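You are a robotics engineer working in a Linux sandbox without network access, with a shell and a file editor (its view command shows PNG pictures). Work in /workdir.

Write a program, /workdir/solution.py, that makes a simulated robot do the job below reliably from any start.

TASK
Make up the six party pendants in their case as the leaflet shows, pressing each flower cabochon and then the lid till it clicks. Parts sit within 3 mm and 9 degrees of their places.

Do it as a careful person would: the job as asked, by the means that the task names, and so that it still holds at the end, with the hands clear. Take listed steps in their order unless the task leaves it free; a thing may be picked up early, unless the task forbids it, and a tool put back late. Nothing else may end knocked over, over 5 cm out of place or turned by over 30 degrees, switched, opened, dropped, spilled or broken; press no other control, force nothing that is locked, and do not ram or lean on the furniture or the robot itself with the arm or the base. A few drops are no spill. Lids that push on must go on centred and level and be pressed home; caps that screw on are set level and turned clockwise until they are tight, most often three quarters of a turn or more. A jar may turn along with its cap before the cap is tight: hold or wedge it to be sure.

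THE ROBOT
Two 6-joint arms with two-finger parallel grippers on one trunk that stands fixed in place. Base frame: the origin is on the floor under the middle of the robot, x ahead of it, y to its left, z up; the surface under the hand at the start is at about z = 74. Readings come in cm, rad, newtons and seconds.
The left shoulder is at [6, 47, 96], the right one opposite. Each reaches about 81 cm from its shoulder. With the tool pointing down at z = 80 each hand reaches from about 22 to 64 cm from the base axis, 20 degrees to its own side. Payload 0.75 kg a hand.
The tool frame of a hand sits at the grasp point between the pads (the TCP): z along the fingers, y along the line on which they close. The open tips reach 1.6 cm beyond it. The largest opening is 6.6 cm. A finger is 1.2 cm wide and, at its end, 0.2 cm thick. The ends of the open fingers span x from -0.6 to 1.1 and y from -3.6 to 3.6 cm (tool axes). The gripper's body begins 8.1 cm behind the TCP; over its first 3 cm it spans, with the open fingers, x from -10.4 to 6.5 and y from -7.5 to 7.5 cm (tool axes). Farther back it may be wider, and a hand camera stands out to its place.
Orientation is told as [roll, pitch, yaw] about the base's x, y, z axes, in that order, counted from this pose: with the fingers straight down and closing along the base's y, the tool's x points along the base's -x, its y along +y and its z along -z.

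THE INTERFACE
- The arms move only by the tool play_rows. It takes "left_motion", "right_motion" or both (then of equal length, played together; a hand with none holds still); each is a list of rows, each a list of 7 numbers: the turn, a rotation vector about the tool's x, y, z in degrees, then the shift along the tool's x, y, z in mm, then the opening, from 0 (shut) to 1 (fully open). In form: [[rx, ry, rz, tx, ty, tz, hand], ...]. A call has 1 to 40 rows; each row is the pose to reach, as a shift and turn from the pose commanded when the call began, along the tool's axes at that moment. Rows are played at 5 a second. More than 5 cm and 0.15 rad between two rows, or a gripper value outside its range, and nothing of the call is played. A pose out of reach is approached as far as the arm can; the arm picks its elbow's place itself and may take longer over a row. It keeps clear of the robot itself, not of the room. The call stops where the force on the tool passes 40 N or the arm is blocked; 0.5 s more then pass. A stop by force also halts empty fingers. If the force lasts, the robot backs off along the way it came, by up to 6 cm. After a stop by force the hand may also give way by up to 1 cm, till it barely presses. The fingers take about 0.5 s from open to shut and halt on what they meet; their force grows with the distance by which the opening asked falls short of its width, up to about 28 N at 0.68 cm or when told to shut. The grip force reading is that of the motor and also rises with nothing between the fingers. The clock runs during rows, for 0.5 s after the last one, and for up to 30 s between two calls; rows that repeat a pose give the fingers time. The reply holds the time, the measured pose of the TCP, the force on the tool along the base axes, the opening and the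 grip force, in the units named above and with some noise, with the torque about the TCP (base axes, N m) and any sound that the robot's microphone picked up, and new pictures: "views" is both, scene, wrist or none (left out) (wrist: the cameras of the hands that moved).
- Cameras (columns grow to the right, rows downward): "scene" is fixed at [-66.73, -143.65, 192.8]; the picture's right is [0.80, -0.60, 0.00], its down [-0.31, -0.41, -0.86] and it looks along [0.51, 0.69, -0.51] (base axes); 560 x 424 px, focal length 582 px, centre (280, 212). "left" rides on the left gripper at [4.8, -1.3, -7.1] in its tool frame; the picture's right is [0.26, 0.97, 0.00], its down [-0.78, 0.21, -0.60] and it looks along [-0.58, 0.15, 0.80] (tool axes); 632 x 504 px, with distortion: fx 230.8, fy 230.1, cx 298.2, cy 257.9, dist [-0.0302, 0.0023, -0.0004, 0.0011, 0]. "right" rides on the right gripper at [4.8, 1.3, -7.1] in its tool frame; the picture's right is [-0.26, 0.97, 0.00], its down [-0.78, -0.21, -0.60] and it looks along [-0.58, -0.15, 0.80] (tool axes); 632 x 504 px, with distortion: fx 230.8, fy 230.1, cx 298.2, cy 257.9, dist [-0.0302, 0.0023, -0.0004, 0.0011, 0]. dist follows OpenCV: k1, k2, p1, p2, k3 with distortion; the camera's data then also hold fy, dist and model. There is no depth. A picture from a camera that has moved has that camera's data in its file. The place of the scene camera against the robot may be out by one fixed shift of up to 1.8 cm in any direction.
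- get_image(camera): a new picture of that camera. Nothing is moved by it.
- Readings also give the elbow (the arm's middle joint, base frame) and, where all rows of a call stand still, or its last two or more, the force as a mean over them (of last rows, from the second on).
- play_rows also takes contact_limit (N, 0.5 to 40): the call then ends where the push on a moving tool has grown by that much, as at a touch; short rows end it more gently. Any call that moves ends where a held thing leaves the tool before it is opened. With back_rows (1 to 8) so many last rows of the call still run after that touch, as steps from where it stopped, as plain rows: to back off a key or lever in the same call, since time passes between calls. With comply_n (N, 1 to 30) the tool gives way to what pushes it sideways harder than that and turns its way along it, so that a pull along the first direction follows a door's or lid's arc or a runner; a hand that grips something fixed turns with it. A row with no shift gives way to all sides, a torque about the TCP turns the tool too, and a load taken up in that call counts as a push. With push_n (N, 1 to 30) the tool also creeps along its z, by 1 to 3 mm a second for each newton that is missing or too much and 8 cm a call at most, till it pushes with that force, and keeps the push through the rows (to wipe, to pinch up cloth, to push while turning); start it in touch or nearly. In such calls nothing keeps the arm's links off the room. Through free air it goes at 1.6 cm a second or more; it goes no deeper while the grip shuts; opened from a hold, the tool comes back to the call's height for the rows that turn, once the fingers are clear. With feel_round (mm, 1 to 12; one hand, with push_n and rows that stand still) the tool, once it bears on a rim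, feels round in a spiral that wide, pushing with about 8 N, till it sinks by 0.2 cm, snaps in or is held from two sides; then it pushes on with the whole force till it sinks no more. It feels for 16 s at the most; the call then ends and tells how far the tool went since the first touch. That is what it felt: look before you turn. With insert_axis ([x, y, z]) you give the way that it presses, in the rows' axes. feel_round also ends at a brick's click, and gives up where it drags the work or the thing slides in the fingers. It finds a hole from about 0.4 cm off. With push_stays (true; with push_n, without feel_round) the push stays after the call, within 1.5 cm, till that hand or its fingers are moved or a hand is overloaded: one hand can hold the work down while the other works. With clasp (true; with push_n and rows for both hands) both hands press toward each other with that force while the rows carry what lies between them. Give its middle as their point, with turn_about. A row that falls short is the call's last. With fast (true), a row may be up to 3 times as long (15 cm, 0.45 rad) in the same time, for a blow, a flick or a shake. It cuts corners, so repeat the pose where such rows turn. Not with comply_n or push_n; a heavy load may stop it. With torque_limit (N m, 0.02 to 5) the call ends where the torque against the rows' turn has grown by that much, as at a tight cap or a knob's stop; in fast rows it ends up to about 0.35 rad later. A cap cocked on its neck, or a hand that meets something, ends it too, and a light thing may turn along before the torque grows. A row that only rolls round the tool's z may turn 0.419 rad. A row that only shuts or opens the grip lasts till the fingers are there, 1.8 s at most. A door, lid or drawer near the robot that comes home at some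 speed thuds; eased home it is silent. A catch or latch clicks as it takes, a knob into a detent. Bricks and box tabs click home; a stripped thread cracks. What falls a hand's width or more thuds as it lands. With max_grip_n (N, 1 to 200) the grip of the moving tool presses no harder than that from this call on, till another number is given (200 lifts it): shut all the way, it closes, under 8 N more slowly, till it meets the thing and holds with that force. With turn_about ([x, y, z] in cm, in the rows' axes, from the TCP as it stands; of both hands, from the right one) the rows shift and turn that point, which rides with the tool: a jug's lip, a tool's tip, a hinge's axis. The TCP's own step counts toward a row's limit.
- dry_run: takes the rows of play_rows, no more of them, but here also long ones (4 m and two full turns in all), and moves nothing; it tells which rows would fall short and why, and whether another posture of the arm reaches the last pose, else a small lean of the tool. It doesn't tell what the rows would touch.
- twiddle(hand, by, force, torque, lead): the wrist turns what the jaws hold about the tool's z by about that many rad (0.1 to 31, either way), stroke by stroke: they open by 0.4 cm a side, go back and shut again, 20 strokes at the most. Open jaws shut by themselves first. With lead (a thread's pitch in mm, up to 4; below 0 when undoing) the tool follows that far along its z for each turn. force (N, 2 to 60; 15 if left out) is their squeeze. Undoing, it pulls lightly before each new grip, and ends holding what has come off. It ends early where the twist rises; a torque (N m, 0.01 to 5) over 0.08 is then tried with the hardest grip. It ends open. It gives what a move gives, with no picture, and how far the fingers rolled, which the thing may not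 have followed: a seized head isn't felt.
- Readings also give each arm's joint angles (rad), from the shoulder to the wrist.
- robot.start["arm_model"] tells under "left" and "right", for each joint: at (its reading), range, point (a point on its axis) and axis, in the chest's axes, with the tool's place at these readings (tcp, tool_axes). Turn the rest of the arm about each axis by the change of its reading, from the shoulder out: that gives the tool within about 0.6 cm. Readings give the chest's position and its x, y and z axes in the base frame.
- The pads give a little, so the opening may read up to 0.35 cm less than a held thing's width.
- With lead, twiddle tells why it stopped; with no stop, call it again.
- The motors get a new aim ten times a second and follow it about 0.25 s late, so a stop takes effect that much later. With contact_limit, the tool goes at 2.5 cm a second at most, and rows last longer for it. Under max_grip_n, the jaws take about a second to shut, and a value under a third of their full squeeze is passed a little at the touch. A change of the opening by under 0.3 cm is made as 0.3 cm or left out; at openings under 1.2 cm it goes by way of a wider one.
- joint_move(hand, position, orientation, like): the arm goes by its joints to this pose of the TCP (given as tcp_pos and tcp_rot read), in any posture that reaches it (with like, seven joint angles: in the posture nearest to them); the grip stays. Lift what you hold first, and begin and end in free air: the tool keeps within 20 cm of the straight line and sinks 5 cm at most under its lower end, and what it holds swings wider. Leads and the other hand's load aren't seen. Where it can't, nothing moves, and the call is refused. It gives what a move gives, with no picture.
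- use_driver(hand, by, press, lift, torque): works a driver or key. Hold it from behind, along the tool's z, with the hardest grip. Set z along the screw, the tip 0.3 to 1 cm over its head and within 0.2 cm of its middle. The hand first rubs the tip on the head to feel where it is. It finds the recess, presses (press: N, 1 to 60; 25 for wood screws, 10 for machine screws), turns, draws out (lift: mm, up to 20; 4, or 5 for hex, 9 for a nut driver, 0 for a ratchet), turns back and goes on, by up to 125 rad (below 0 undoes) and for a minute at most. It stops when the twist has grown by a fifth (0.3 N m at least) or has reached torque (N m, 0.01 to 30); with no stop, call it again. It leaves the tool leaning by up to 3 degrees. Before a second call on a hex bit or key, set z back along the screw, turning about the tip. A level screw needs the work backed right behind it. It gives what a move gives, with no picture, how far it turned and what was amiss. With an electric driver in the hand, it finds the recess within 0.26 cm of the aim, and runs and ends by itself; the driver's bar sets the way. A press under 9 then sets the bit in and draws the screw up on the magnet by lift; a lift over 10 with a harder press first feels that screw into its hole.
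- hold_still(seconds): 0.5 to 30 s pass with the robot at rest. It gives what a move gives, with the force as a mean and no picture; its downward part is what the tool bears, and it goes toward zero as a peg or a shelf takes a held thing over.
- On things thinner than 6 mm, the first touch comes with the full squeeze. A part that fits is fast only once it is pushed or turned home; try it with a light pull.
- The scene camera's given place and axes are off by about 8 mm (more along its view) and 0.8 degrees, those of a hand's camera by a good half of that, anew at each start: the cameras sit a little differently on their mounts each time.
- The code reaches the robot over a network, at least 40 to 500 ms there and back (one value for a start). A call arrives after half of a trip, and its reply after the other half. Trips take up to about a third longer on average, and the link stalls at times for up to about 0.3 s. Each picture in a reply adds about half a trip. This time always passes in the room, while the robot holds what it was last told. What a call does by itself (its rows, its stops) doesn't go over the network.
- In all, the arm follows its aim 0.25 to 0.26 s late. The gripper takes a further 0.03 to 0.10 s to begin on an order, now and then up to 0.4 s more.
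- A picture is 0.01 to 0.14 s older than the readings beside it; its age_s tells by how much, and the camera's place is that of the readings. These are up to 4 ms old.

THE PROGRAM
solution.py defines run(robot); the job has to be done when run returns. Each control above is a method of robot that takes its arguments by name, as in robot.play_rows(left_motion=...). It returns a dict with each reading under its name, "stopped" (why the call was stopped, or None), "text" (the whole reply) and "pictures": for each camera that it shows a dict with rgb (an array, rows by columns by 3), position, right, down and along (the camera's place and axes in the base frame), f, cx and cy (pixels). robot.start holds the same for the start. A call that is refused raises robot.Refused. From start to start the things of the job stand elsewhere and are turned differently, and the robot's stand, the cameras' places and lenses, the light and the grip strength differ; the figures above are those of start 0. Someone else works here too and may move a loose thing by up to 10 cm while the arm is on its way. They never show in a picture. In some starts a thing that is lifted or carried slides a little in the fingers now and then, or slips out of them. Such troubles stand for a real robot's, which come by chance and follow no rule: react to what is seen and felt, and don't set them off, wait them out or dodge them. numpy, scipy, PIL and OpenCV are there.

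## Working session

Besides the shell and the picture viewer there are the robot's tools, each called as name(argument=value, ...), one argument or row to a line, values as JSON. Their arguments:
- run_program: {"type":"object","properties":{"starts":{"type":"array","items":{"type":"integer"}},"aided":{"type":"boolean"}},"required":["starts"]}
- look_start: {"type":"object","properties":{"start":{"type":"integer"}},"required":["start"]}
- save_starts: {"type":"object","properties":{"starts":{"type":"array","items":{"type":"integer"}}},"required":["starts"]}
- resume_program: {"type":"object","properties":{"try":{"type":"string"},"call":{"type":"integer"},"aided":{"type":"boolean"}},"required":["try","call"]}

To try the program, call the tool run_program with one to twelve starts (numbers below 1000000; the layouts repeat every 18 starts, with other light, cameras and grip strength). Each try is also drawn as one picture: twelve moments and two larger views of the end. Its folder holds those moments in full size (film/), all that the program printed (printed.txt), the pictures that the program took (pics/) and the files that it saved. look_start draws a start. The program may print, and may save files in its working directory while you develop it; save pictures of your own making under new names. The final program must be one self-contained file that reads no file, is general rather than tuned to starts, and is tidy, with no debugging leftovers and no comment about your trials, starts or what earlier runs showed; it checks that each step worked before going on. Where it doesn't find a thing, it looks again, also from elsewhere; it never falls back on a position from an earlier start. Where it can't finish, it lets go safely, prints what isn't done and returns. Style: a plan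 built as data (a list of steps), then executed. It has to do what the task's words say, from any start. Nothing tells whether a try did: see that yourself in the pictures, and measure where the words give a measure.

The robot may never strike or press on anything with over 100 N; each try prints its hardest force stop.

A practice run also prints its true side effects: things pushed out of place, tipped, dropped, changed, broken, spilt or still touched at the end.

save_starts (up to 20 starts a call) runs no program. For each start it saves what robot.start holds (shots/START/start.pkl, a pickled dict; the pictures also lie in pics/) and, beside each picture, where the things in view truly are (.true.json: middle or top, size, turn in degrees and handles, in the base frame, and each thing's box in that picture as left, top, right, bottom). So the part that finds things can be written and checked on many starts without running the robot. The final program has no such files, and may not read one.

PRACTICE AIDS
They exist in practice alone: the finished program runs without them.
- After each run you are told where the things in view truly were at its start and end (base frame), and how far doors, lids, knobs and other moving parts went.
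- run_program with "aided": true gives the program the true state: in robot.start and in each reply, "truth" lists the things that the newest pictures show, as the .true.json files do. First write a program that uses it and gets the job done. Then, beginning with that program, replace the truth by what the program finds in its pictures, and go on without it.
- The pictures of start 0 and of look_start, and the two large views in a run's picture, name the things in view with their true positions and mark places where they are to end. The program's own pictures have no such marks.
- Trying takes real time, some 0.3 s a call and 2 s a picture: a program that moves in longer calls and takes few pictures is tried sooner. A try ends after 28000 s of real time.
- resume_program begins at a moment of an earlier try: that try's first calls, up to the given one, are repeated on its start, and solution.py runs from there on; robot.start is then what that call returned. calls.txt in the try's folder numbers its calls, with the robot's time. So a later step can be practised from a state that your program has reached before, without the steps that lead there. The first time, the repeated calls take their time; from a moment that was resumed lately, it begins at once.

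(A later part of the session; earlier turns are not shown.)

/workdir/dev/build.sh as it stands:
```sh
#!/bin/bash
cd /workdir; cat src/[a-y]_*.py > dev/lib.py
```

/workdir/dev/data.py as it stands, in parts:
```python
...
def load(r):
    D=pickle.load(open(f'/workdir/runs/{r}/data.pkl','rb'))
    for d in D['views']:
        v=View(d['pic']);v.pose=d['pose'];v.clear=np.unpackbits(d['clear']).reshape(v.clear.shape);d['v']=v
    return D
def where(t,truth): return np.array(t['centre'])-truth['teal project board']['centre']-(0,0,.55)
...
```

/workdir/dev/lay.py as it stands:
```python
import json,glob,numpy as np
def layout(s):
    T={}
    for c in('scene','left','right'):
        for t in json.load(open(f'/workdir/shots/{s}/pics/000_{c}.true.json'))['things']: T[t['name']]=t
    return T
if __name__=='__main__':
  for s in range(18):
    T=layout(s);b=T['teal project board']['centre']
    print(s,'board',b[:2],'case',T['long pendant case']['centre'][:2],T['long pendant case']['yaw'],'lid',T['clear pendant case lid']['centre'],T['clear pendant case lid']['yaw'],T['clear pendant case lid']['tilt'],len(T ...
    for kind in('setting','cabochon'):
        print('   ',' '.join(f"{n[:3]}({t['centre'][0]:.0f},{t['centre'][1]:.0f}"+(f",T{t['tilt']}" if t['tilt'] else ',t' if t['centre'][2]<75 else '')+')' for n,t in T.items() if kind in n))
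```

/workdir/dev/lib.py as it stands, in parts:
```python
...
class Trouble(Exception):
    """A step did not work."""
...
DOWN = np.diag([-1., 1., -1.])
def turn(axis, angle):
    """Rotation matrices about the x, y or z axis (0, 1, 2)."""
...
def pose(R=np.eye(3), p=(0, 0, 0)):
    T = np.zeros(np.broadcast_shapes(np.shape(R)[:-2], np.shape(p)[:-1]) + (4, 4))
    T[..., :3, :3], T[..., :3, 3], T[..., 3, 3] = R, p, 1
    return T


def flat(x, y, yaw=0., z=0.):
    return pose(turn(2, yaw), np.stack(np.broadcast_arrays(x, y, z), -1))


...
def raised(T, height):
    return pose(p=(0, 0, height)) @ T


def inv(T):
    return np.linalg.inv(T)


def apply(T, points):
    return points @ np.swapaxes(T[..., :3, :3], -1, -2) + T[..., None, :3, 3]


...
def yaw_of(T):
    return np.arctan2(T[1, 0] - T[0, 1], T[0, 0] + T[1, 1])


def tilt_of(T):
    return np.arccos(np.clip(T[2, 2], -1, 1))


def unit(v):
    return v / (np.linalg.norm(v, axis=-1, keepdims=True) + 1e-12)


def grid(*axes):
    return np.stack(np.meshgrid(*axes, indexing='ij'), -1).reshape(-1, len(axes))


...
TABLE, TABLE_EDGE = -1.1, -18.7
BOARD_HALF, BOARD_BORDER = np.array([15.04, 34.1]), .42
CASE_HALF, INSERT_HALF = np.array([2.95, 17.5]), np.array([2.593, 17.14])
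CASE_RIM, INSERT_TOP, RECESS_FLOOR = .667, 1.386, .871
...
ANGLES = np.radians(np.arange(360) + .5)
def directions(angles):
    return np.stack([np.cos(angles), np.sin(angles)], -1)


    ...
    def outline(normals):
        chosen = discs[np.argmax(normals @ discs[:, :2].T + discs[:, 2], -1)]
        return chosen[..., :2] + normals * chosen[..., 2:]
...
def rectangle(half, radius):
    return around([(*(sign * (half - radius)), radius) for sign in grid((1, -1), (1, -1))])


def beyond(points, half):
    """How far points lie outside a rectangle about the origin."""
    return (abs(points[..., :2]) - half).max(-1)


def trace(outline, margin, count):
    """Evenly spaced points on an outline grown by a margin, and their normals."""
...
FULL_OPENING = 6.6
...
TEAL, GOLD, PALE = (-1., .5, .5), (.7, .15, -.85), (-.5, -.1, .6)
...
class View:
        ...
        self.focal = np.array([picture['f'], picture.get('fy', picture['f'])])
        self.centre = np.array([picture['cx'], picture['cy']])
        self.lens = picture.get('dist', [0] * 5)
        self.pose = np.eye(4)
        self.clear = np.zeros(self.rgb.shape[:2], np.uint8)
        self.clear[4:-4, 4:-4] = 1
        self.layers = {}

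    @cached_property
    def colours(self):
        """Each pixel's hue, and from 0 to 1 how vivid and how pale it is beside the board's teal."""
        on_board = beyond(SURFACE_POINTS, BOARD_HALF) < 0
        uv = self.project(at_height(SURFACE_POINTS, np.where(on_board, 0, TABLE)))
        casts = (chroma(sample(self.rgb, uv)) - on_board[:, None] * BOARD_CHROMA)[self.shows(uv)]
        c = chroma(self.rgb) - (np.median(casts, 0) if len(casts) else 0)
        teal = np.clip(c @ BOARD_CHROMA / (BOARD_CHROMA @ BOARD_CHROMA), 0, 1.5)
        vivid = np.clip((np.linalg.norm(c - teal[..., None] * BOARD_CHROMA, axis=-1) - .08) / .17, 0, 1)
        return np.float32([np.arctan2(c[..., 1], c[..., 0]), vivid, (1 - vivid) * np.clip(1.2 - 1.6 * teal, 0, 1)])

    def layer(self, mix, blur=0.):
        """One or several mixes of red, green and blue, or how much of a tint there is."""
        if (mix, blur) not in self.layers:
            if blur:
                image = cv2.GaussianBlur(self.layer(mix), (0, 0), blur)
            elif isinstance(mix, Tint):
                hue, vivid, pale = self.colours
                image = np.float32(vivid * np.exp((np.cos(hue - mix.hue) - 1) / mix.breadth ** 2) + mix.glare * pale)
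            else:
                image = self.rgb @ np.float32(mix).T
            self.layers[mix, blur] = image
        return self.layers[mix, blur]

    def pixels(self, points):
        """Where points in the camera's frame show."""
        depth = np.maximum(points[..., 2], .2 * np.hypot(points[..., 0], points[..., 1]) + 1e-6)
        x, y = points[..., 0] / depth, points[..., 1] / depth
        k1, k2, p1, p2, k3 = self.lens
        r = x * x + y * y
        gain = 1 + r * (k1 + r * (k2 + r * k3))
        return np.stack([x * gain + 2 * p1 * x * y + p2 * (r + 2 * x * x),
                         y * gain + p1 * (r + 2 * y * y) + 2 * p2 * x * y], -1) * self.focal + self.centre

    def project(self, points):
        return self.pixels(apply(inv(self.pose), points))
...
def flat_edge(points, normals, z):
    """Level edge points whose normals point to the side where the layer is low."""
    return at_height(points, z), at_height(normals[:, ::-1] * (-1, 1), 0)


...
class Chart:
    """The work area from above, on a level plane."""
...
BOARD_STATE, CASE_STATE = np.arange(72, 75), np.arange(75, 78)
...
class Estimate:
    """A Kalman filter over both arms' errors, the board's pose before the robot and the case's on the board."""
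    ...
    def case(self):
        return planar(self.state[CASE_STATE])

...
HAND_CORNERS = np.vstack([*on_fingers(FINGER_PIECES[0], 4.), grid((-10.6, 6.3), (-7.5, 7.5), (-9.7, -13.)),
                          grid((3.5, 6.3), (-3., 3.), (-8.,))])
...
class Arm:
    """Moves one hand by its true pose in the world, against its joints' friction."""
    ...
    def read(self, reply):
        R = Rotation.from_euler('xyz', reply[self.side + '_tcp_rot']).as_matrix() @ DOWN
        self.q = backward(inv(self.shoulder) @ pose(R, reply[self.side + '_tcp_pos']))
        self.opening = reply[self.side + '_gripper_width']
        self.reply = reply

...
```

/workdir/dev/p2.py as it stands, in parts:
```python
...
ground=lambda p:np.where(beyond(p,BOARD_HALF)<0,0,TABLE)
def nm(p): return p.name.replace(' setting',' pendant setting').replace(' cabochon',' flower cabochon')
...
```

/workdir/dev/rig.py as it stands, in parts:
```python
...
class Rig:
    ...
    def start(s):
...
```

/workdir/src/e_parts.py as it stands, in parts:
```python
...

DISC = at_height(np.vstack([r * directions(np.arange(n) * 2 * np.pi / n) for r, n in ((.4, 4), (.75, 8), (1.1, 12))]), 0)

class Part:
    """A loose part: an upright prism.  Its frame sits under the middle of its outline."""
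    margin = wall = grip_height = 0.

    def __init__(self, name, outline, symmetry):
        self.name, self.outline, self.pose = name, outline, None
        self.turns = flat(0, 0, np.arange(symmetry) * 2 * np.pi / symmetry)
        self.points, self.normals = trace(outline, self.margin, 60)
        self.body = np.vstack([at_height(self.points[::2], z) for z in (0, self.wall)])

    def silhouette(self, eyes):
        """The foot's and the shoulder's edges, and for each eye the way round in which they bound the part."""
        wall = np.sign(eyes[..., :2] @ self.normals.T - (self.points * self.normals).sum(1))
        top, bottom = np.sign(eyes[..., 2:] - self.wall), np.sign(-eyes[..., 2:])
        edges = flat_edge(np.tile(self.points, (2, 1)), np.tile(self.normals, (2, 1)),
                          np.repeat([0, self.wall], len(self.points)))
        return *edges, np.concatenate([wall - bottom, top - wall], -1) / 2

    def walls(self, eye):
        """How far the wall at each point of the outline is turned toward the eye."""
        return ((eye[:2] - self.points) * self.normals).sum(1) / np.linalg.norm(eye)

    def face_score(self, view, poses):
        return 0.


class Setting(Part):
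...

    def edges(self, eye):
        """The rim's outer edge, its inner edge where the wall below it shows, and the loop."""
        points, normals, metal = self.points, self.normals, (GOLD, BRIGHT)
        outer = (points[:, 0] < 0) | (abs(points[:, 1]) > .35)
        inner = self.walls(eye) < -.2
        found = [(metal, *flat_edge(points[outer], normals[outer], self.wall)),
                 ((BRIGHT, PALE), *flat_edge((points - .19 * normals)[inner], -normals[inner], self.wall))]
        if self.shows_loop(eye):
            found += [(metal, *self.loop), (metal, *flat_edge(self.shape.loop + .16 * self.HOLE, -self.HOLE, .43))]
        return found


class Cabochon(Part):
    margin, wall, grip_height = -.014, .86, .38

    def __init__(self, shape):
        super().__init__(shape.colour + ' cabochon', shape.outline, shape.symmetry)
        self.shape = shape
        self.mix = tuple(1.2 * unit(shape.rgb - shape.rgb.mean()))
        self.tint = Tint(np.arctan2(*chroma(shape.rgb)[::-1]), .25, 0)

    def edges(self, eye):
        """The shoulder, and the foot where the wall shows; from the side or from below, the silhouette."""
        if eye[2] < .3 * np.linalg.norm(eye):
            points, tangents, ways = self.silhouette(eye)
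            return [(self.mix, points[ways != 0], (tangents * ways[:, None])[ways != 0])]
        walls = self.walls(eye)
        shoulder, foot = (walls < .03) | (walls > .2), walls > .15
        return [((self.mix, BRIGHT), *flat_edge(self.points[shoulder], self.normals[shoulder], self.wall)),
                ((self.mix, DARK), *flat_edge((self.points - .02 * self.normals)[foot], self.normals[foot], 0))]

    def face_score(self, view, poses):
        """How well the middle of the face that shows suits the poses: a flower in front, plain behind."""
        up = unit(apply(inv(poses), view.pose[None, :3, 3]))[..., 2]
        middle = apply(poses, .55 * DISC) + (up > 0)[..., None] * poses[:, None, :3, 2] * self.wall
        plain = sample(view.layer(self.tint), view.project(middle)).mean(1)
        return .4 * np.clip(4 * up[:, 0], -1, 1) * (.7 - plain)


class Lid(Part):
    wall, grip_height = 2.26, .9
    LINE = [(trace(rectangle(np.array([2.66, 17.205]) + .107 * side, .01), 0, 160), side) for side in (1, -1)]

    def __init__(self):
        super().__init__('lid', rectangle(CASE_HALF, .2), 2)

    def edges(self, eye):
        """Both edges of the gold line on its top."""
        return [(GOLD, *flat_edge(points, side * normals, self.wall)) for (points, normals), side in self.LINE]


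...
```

```bash
cd /workdir; cat > src/f_plan.py <<'E'
# ---------------------------------------------------------------- choosing grasps and ways

class Ground:
    """The height of the table and of what stands on it, also with the things grown by two margins."""
    CHART = Chart(0, 5)

    def __init__(self, case, parts):
        points = self.CHART.points
        heights = np.select([beyond(apply(inv(case), points), CASE_HALF) < 0, beyond(points, BOARD_HALF) < 0],
                            [INSERT_TOP, 0], TABLE).reshape(self.CHART.shape).astype(np.float32)
        for part in parts:
            body = apply(part.pose, part.body)
            hull = cv2.convexHull(self.cells(body)[:, ::-1].astype(np.int32))
            cover = cv2.fillConvexPoly(np.full_like(heights, TABLE), hull, body[:, 2].max() + part.dome)
            heights = np.maximum(heights, cover)
        self.maps = [cv2.dilate(heights, cv2.getStructuringElement(cv2.MORPH_ELLIPSE, (size, size))) for size in (1, 3, 7)]

    def cells(self, points):
        cells = np.round((points[..., :2] - Chart.CORNER) * self.CHART.scale).astype(int)
        return np.clip(cells, 0, np.subtract(self.CHART.shape, 1))

    def __call__(self, points, margin=0):
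        cells = self.cells(points)
        return self.maps[margin][cells[..., 0], cells[..., 1]]

    def free_spots(self):
        """Places on the board with room for a small part."""
        spots = grid(np.arange(-13.3, 11, 1.25), np.arange(-30., 31, 3))
        rings = [self(spots[:, None] + radius * directions(ANGLES[::20])) for radius in (.5, 1.6, 2.3)]
        return spots[(rings[0] == 0).all(1) & (rings[1] == 0).all(1) & (rings[2] <= 0).all(1)]


FINGER_POINTS = np.array([(x, y, -up) for up in (0, .4, .9, 1.5, 2.2, 3, 4.6)
                          for x in np.linspace(-.417 - .36 * up, .545 + .205 * up, 3) for y in (.1 * up, .222 + .42 * up)])
FINGER_GAP, REGRASP, RESIDUAL_TILT = 1., 1., .45


def effort(arm, poses, openings, ground):
    """How awkward hand poses are; infinite where they are out of reach or the hand would hit something."""
    lean, room = np.arccos(np.clip(-poses[..., 2, 2], -1, 1)), arm.room(poses)
    slant = np.arccos(np.clip(poses[..., 2, :3] @ unit(arm.mount[:3, 3]), -1, 1))
    cost = (.7 * lean + 2 * np.maximum(lean - .5, 0) + np.maximum(slant - .7, 0)
            + 1.5 * np.maximum(.2 - room, 0) + np.where((room > 0) & (lean < .85), 0, np.inf))
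    fine = np.isfinite(cost)
    fingers = FINGER_POINTS + np.broadcast_to(openings, cost.shape)[fine][:, None, None] * (0, .5, 0)
    body = np.broadcast_to(HAND_CORNERS[-12:], (len(fingers), 12, 3))
    points = apply(poses[fine], np.concatenate([fingers, fingers * (1, -1, 1), body], 1))
    tight, loose = ((points[..., 2] - ground(points, margin)).min(1, initial=1) for margin in (1, 2))
    cost[fine] += np.where(tight < .12, np.inf, .4 * (loose < .12))
    return cost


Move = namedtuple('Move', 'cost arm grasp width stop')


def plan_move(part, goal, arms, ground, dislike):
    """The next grasp on the part's way to its goal, and where to put it down if it cannot get there in one."""
    grasps, widths, flaws = part.grasps
    openings = np.minimum(widths + FINGER_GAP, FULL_OPENING)[:, None]
    picks = np.array([effort(arm, part.pose @ grasps, openings, ground) for arm in arms]) + flaws[:, None] + dislike
    puts = np.array([effort(arm, (goal @ part.turns)[:, None, None] @ grasps, openings, ground).min(0) for arm in arms])
    puts += 3 * flaws[:, None]
    direct = picks + puts + (np.inf if part.small and tilt_of(part.pose) > .12 else 0)
    a, i, p = np.unravel_index(direct.argmin(), direct.shape)
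    move = Move(direct.min(), arms[a], grasps[a * 0 + i, p], widths[i], None), (a, i, p)
    if part.small and direct.min() > REGRASP + .3:
        stops = flat(*ground.free_spots().T[..., None], GRIP_ANGLES)[:, :, None] @ part.pads
        visits = np.array([effort(arm, stops, widths.max() + FINGER_GAP, ground) for arm in arms], np.float32)
        turned = visits[:, :, np.add.outer(*[np.arange(len(GRIP_ANGLES))] * 2) % len(GRIP_ANGLES)]
        onward = puts
        for _ in range(2):
            lying = (turned + np.float32(onward + flaws[:, None])[:, None, None]).min((0, 3, 4))
            ways = turned + lying[..., None, None] + REGRASP
            onward = np.minimum(puts, ways.min((1, 2)))
        residual = abs(np.subtract.outer(GRIP_PITCHES, GRIP_PITCHES))
        total = picks[..., None] + ways.min((1, 2))[:, :, None] + np.where(residual < RESIDUAL_TILT, 2.5 * residual, np.inf)
        if total.min() < direct.min():
            a, i, p, laid = np.unravel_index(total.argmin(), total.shape)
            s, yaw = np.unravel_index(ways[a, :, :, i, laid].argmin(), lying.shape)
            move = Move(total.min(), arms[a], grasps[i, p], widths[i], stops[s, (i + yaw) % len(GRIP_ANGLES), laid]), (a, i, p)
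    if not np.isfinite(move[0].cost):
        raise Trouble(f'no grasp leads the {part.name} to its place')
    return move
E
python3 - <<'E'
p='/workdir/src/f_plan.py';s=open(p).read()
s=s.replace("grasps[a * 0 + i, p]","grasps[i, p]");open(p,'w').write(s)
p='/workdir/src/e_parts.py';s=open(p).read()
s=s.replace("DISC = at_height","GRIP_ANGLES, GRIP_PITCHES = np.radians(np.arange(0, 360, 15)), np.linspace(-1.1, 1.1, 23)\nPAD = np.array([(x, 0, -up) for up in np.arange(0, 1.2, .05) for x in np.linspace(-.417 - .36 * up, .417 + .2 * up, 13)])\nDISC = at_height",1)
s=s.replace("    margin = wall = grip_height = 0.\n","    margin = wall = dome = grip_height = 0.\n    small = True\n")
s=s.replace("        self.name, self.outline, self.pose = name, outline, None\n","        self.name, self.outline = name, outline\n        self.pose = self.seat = None\n")
s=s.replace('''    def silhouette(self, eyes):
        """The foot''','''    @cached_property
    def pads(self):
        """For each pitch, the hand's pose that brings the pads to the wall, closing along x."""
        R = turn(2, -np.pi / 2) @ DOWN @ turn(1, GRIP_PITCHES)
        pads = PAD @ np.swapaxes(R, 1, 2)
        heights = self.grip_height - pads[..., 2].min(1)
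        touching = pads[..., 2] + heights[:, None] < self.wall
        return pose(R, np.c_[0 * heights, -np.average(pads[..., 1], 1, touching), heights])

    @cached_property
    def grasps(self):
        """The hand's poses in the part's frame by closing angle and pitch, and each angle's width and flaw."""
        middles, widths, flaws = [], [], []
        for angle in GRIP_ANGLES:
            R = turn(2, angle)[:2, :2]
            a, b, c, d = self.outline(directions(angle + np.array([-.02, .02, np.pi - .02, np.pi + .02]))) @ R
            low, high = max(a[1], d[1]), min(b[1], c[1])
            middle, width = np.array([a[0] + c[0], low + high]) / 2, a[0] - c[0] + 2 * self.margin
            near = [np.ptp(self.points @ directions(angle + step)) for step in (-.2, 0, .2)]
            body = abs(self.body[:, :2] @ R - middle)
            blocked = ((body[:, 0] > width / 2 + .05) & (body[:, 1] < 1.1)).any() or low - high > .75
            middles.append(R @ middle)
            widths.append(width)
            flaws.append(np.inf if blocked else 1.2 * max(low - high, 0) + 8 * max(near[1] - (near[0] + near[2]) / 2 - .002, 0))
        return flat(*np.transpose(middles), GRIP_ANGLES)[:, None] @ self.pads, np.array(widths), np.array(flaws)

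    def silhouette(self, eyes):
        """The foot''')
s=s.replace("    margin, wall, grip_height = -.014, .86, .38","    margin, wall, dome, grip_height = -.014, .86, .25, .38")
s=s.replace("    wall, grip_height = 2.26, .9\n","    wall, grip_height, small = 2.26, .9, False\n")
s=s.replace('''    def edges(self, eye):
        """Both edges of the gold line on its top."""
        return [(GOLD, *flat_edge(points, side * normals, self.wall)) for (points, normals), side in self.LINE]
''','''    @cached_property
    def grasps(self):
        offsets, angles = grid(np.arange(-7., 8), (0, np.pi)).T
        return flat(0, offsets, angles)[:, None] @ self.pads, np.full(len(offsets), 2 * CASE_HALF[0]), .02 * abs(offsets)

    def edges(self, eye, breadth=.107):
        """Both edges of the gold line on its top."""
        points, normals = self.LINE
        return [(GOLD, *flat_edge(points + side * breadth * normals, side * normals, self.wall)) for side in (1, -1)]
''')
s=s.replace("    LINE = [(trace(rectangle(np.array([2.66, 17.205]) + .107 * side, .01), 0, 160), side) for side in (1, -1)]","    LINE = trace(rectangle(np.array([2.66, 17.205]), .01), 0, 160)")
s=s.replace('''        self.points, self.normals = trace(outline, self.margin, 60)''','''        self.points, self.normals = trace(outline, self.margin, 60)''')
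open(p,'w').write(s)
E
dev/build.sh; cat > dev/p5.py <<'E'
from p2 import *
from lay import layout
for p in parts: print(p.name[:14].ljust(14),p.grasps[2][:13])
class R: start=pickle.load(open('/workdir/shots/0/start.pkl','rb'))
for s in map(int,sys.argv[1:]):
    T=layout(s);est=Estimate();est.state[BOARD_STATE]=(*T['teal project board']['centre'][:2],0);est.state[CASE_STATE]=(3.5,0,0);arms=[Arm(R,k,est) for k in('left','right')]
    lid=Lid();t=T['clear pendant case lid'];lid.pose=flat(*where(t,T)[:2],np.radians(t['yaw']+90));P=[p for p in parts if nm(p) in T]
    for p in P:
        t=T[nm(p)];c=where(t,T);yaw=np.radians(t['yaw']+90);c=c[:2]-isinstance(p,Setting)*.3*directions(yaw)
        way=np.arctan2(*(np.sign(c)*np.exp((abs(c)-BOARD_HALF)/.7))[::-1]);Rm=turn(2,way)@turn(1,np.radians(t['tilt']))@turn(2,yaw-way)
        p.pose=pose(Rm,(*(c-Rm[:2,2]*.45),(TABLE if t['tilt'] or t['centre'][2]<75 else 0)-(p.body@Rm[2]).min()))
    out=[];t0=time.time()
    for p in P+[lid]:
        goal=raised(est.case,1.57) if p is lid else raised(est.case@p.shape.recess,.67 if isinstance(p,Setting) else .95);o=p.name[:3]+':'
        for hop in range(5):
            g=Ground(est.case,[q for q in P+[lid] if q is not p])
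            try: m,(a,i,k)=plan_move(p,goal,arms,g,0)
            except Trouble: o+='FAIL';break
            o+=m.arm.side[0].upper()+'%.0f'%(GRIP_PITCHES[k]*10)
            if m.stop is None: p.pose=raised(goal,-.6);break
            X=m.stop@inv(m.grasp);p.pose=flat(*X[:2,3],yaw_of(X));o+='(%.0f,%.0f)'%tuple(X[:2,3])
        out.append(o)
    print(s,' '.join(out),'%.0fs'%(time.time()-t0))
E
cd dev; python3 p5.py 0 2 5 7 10 14 15 16
```

```text
round setting  [inf inf inf  0.  0.  0.  0.  0.  0.  0. inf inf inf]
square setting [ inf  inf 0.96 0.28 0.96  inf 0.    inf 0.96 0.28 0.96  inf  inf]
teardrop setti [inf inf inf inf  0.  0.  0.  0.  0. inf inf inf inf]
hexagon settin [ inf  inf  inf 0.99 0.26 1.01 0.   0.99 0.26 1.01  inf  inf  inf]
oval setting   [ inf  inf  inf 0.92 0.81 0.45 0.   0.45 0.81 0.9   inf  inf  inf]
triangle setti [ inf  inf  inf  inf 0.   0.98 0.3  0.98 0.    inf  inf  inf  inf]
red cabochon   [0. 0. 0. 0. 0. 0. 0. 0. 0. 0. 0. 0. 0.]
yellow cabocho [0.    inf 1.11 0.33 0.94  inf 0.    inf 1.11 0.33 0.94  inf 0.  ]
blue cabochon  [0.16 0.73  inf  inf 0.   0.   0.   0.   0.    inf  inf 0.74 0.16]
pink cabochon  [0.22 1.12 0.   1.1  0.22 1.12 0.   1.1  0.22 1.12 0.   1.1  0.22]
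purple cabocho [0.18 0.57 0.85 0.9  0.81 0.45 0.   0.45 0.81 0.91 0.86 0.57 0.18]
green cabochon [0.   1.   0.41 0.98 0.   1.   0.41 0.98 0.   1.   0.41 0.98 0.  ]
0 rou:L0 squ:L-2 tea:FAIL hex:L2 ova:L3(-13,-9)R1 tri:L0(-13,-6)R0 red:R0(-13,-6)L0 yel:R0(-13,-6)L0 blu:R10(-13,-29)R5 pin:R-3 pur:R1 gre:R0 lid:L1 6s
2 rou:L0 squ:L0 tea:L1 hex:L-3 ova:L0(-13,-6)R1 tri:L0(-13,-6)R0 red:R0(-13,-6)L0 yel:R0(-13,-6)L0 blu:R5 pin:R5 pur:R1 gre:R-2 lid:L1 4s
5 rou:L0 squ:L0 tea:FAIL hex:L3 ova:L5(-13,-12)L5 tri:L3(-13,-15)R-2 red:R0(-13,-9)L0 yel:R5(-13,-9)L0 blu:R3(-13,-9)L0 pin:R6 pur:R6 gre:R-5 lid:L2 8s
7 rou:L0 squ:L0 tea:L2 hex:L-2(-13,-3)L5 ova:L0(-13,-3)R4 tri:L1(-13,-6)R-1 red:R0(-13,-3)L0 yel:R0(-13,-3)L0 blu:L5 pin:R0(-13,-12)L4 pur:R4 gre:L-6(-14,-12)R-1 lid:L4 6s
10 rou:L0 squ:L0 tea:L4 hex:L3 ova:L5 tri:L6 red:R0(-13,-9)L0 yel:R0(-13,-9)L0 blu:R0(-13,-9)L0 pin:R5(-13,-12)L2 pur:R6 gre:FAIL lid:L2 6s
14 rou:L0 squ:L2(-13,-6)L0 hex:L0(-13,21)L3 ova:L0(-13,-6)R1 tri:L-2(-13,-9)R0 red:R0(-13,-6)L0 yel:R0(-13,-6)L0 blu:L0 pin:R-3 pur:R1 gre:FAIL lid:L1 7s
15 rou:L0 squ:L0 tea:L0 hex:L5(-13,27)L3 ova:L5(-13,-0)R1 tri:L0(-13,-6)R0 red:R0(-13,-6)L0 yel:R0(-13,-6)L0 blu:R6(-13,-9)L0 pin:R5(-13,-9)L-2 pur:R1 gre:R3 lid:L1 7s
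16 rou:L-1(-13,-0)L-1 squ:L-4(-13,3)L2 tea:L4 ova:L0(-13,-0)R5 tri:FAIL red:R0(-13,-6)L1 yel:R0(-13,-6)L2 blu:R-2(-13,-9)L4 pin:L5 pur:R5 gre:R10(-14,-29)R-2 lid:L5 7s
```

```bash
cd /workdir; ls src dev; wc -l src/*; cat src/a_geometry.py src/b_shapes.py
```

```text
dev:
G.pkl
__pycache__
base.py
build.sh
calib_data.pkl
cam.py
closeups.pkl
data.py
f1.py
f2.py
f3.py
f4.py
f5.py
fing.pkl
g1.py
g2.py
geo.py
k1.py
k2.py
k3.py
k4.py
k5.py
k6.py
k7.py
k8.py
k9.py
kin.py
lay.py
lib.py
mont.py
o.sh
p1.py
p2.py
p3.py
p4.py
p5.py
plot.py
rig.py
sd.py
sv.py
t1.py
t2.py
t3.py
t4.py
t5.py
v1.py
v2.py
v3.py
v4.py
v5.py
views.pkl

src:
a_geometry.py
b_shapes.py
c_vision.py
d_arm.py
e_parts.py
f_plan.py
g_scene.py
  155 src/a_geometry.py
   90 src/b_shapes.py
  261 src/c_vision.py
  268 src/d_arm.py
  251 src/e_parts.py
   83 src/f_plan.py
   45 src/g_scene.py
 1153 total
"""Make up six party pendants in their case and close it.

Lengths are in cm, angles in rad.  The world frame sits on the middle of the project board's
top, x away from the robot.  A hand's frame has the tool's axes and sits between the fingertips.
"""
from collections import namedtuple
from functools import cached_property

import cv2
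import numpy as np
from scipy.spatial.transform import Rotation


class Trouble(Exception):
    """A step did not work."""


# ---------------------------------------------------------------- poses

DOWN = np.diag([-1., 1., -1.])


def turn(axis, angle):
    """Rotation matrices about the x, y or z axis (0, 1, 2)."""
    i, j = (axis + 1) % 3, (axis + 2) % 3
    R = np.zeros(np.shape(angle) + (3, 3))
    R[..., axis, axis] = 1
    R[..., i, i] = R[..., j, j] = np.cos(angle)
    R[..., j, i] = np.sin(angle)
    R[..., i, j] = -np.sin(angle)
    return R


def pose(R=np.eye(3), p=(0, 0, 0)):
    T = np.zeros(np.broadcast_shapes(np.shape(R)[:-2], np.shape(p)[:-1]) + (4, 4))
    T[..., :3, :3], T[..., :3, 3], T[..., 3, 3] = R, p, 1
    return T


def flat(x, y, yaw=0., z=0.):
    return pose(turn(2, yaw), np.stack(np.broadcast_arrays(x, y, z), -1))


def planar(x):
    return flat(x[..., 0], x[..., 1], x[..., 2])


def downward(x, y, z, yaw=0., pitch=0.):
    """A hand pose with the fingers down; a pitch raises the camera's side."""
    return pose(turn(2, yaw) @ DOWN @ turn(1, pitch), (x, y, z))


def raised(T, height):
    return pose(p=(0, 0, height)) @ T


def inv(T):
    return np.linalg.inv(T)


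def apply(T, points):
    return points @ np.swapaxes(T[..., :3, :3], -1, -2) + T[..., None, :3, 3]


def rotation(vector):
    return Rotation.from_rotvec(vector).as_matrix()


def rotvec(T):
    return Rotation.from_matrix(T[:3, :3]).as_rotvec()


def nudge(x):
    """The pose of a small shift x[:3] and turn x[3:6]."""
    return pose(rotation(x[..., 3:6]), x[..., :3])


def difference(A, B):
    """Shift and turn that lead from A to B, along A's axes."""
    D = inv(A) @ B
    return np.r_[D[:3, 3], rotvec(D)]


def distance(A, B):
    return np.linalg.norm(A[:2, 3] - B[:2, 3])


def yaw_of(T):
    return np.arctan2(T[1, 0] - T[0, 1], T[0, 0] + T[1, 1])


def tilt_of(T):
    return np.arccos(np.clip(T[2, 2], -1, 1))


def unit(v):
    return v / (np.linalg.norm(v, axis=-1, keepdims=True) + 1e-12)


def grid(*axes):
    return np.stack(np.meshgrid(*axes, indexing='ij'), -1).reshape(-1, len(axes))


def at_height(points, z):
    return np.c_[points, np.broadcast_to(z, len(points))]


def jacobian(function, x):
    y = function(x)
    return y, np.stack([(function(x + 1e-5 * e) - y) / 1e-5 for e in np.eye(len(x))], -1)


# ---------------------------------------------------------------- the arm's links

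UPPER_ARM, FOREARM, WRIST, ELBOW_BEND = 30.585, 30., 20., .19595
TIPS = pose(p=(.2, 0, 1.6))


def forward(q):
    """The TCP's pose, seen from the shoulder, at the joint angles q."""
    upper = turn(2, q[0]) @ turn(1, q[1] + ELBOW_BEND)
    fore = turn(2, q[0]) @ turn(1, q[1] + q[2])
    R = fore @ turn(2, q[3]) @ turn(1, q[4]) @ turn(2, q[5])
    return pose(R, upper[:, 2] * UPPER_ARM + fore[:, 2] * FOREARM + R[:, 2] * WRIST)


def backward(T):
    """Joint angles for TCP poses; a pose out of reach gives a straight elbow."""
    wrist = T[..., :3, 3] - T[..., :3, 2] * WRIST
    swing = np.arctan2(wrist[..., 1], wrist[..., 0])
    span = (wrist ** 2).sum(-1) - UPPER_ARM ** 2 - FOREARM ** 2
    bend = np.arccos(np.clip(span / (2 * UPPER_ARM * FOREARM), -1, 1))
    lean = (np.arctan2(np.hypot(wrist[..., 0], wrist[..., 1]), wrist[..., 2])
            - np.arctan2(FOREARM * np.sin(bend), UPPER_ARM + FOREARM * np.cos(bend)))
    M = turn(1, -lean - bend) @ turn(2, -swing) @ T[..., :3, :3]
    return np.stack([swing, lean - ELBOW_BEND, bend + ELBOW_BEND,
                     np.arctan2(M[..., 1, 2], M[..., 0, 2]),
                     np.arccos(np.clip(M[..., 2, 2], -1, 1)),
                     np.arctan2(M[..., 2, 1], -M[..., 2, 0])], -1)


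def joint_room(q):
    """How far the joints are inside the range in which the arm works well."""
    low, high = np.array([[-2.9, -1.6, .68, -2.6, .3, -2.95], [2.9, 1.2, 2.95, 2.6, 2.1, 2.95]])
    return np.minimum(q - low, high - q).min(-1)


def levers(q):
    """How much the arm's weight bears on each joint, as a share of the most that it can."""
    out = np.sin(q[1] + ELBOW_BEND), np.sin(q[1] + q[2])
    hand = (turn(1, q[1] + q[2]) @ turn(2, q[3]) @ turn(1, q[4]))
    return np.array([0, .5 * out[0] + .4 * out[1] + .1 * hand[0, 2], .8 * out[1] + .2 * hand[0, 2],
                     out[1] * hand[1, 2], -hand[2, 0], 0])


# ---------------------------------------------------------------- the things' shapes

TABLE, TABLE_EDGE = -1.1, -18.7
BOARD_HALF, BOARD_BORDER = np.array([15.04, 34.1]), .42
CASE_HALF, INSERT_HALF = np.array([2.95, 17.5]), np.array([2.593, 17.14])
CASE_RIM, INSERT_TOP, RECESS_FLOOR = .667, 1.386, .871
RECESS_MARGIN, RECESS_PITCH, RECESS_SHIFT = .343, 5.6, -.292
NOTCH_RADIUS, LOOP_AHEAD = .491, .46
ANGLES = np.radians(np.arange(360) + .5)


def directions(angles):
    return np.stack([np.cos(angles), np.sin(angles)], -1)


def around(discs):
    """The outline round some discs (x, y, radius), as a function of its normal."""
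    discs = np.array(discs, float)

    def outline(normals):
        chosen = discs[np.argmax(normals @ discs[:, :2].T + discs[:, 2], -1)]
        return chosen[..., :2] + normals * chosen[..., 2:]
    return outline


def ellipse(*half):
    return lambda normals: unit(normals * half) * half


def rectangle(half, radius):
    return around([(*(sign * (half - radius)), radius) for sign in grid((1, -1), (1, -1))])


def beyond(points, half):
    """How far points lie outside a rectangle about the origin."""
    return (abs(points[..., :2]) - half).max(-1)


def trace(outline, margin, count):
    """Evenly spaced points on an outline grown by a margin, and their normals."""
    normals = directions(np.r_[ANGLES, ANGLES[0]])
    both = np.c_[outline(normals) + normals * margin, normals]
    length = np.r_[0, np.cumsum(np.linalg.norm(np.diff(both[:, :2], axis=0), axis=1))]
    marks = (np.arange(count) + .5) * length[-1] / count
    both = np.stack([np.interp(marks, length, column) for column in both.T], -1)
    return both[:, :2], unit(both[:, 2:])


class Shape:
    """A pendant's form: its cabochon's outline and colour, and its recess.  x points to the loop."""

    def __init__(self, name, slot, outline, symmetry, colour, rgb):
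        self.name, self.outline, self.symmetry = name, outline, symmetry
        self.colour, self.rgb = colour, np.array(rgb, float)
        ends = outline(directions(np.array([0, np.pi])))[:, 0]
        self.loop = np.array([ends[0] + LOOP_AHEAD, 0])
        self.recess = flat(RECESS_SHIFT - ends.mean(), (2.5 - slot) * RECESS_PITCH, z=RECESS_FLOOR)


def polygon(corners, radius, rounding):
    return around([(*(radius * d), rounding) for d in directions(np.arange(corners) * 2 * np.pi / corners)])


SHAPES = [
    Shape('round', 0, around([(0, 0, 1.354)]), 24, 'red', (200, 45, 45)),
    Shape('square', 1, rectangle(np.array([1.258, 1.258]), .449), 4, 'yellow', (205, 165, 35)),
    Shape('teardrop', 2, around([(-.338, 0, 1.183), (1.267, 0, .254)]), 1, 'blue', (55, 110, 185)),
    Shape('hexagon', 3, polygon(6, 1.145, .305), 6, 'pink', (205, 115, 145)),
    Shape('oval', 4, ellipse(1.52, 1.124), 2, 'purple', (130, 65, 165)),
    Shape('triangle', 5, polygon(3, 1.315, .426), 3, 'green', (70, 145, 70)),
]

# A finger, in the hand's frame with y counted outward from its pad: the corners along its
# silhouette, and two convex pieces that cover it.
FINGER_LINES = np.array([[(-2.07, .452, -4.6), (-.417, 0, 0)], [(-.417, 0, 0), (.417, 0, 0)],
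                         [(.545, .222, 0), (1.119, 1.389, -2.8)]])
FINGER_PIECES = [
    np.array([(-.417, 0, 0), (.417, 0, 0), (.545, .222, 0), (-.417, .222, 0), (-2.07, .452, -4.6),
              (-2.07, 2.2, -4.6), (1.49, 2.14, -4.6), (1.49, .45, -4.6)]),
    np.array([(1.45, .4, -4.4), (1.45, 2.1, -4.4), (2.1, .4, -5.3), (2.1, 2.4, -5.3), (2.4, .4, -6.3),
              (2.4, 2.6, -6.3), (2.4, .5, -9), (2.4, 3.5, -9), (-2.9, .5, -6.8), (-2.07, .45, -4.6),
              (-2.9, 3, -6.8), (-1.5, .4, -9.5)])]
FULL_OPENING = 6.6


def on_fingers(points, opening):
    """Points of the one finger and of its mirror image, in the hand's frame."""
    return [(points + (0, opening / 2, 0)) * (1, side, 1) for side in (1, -1)]
```

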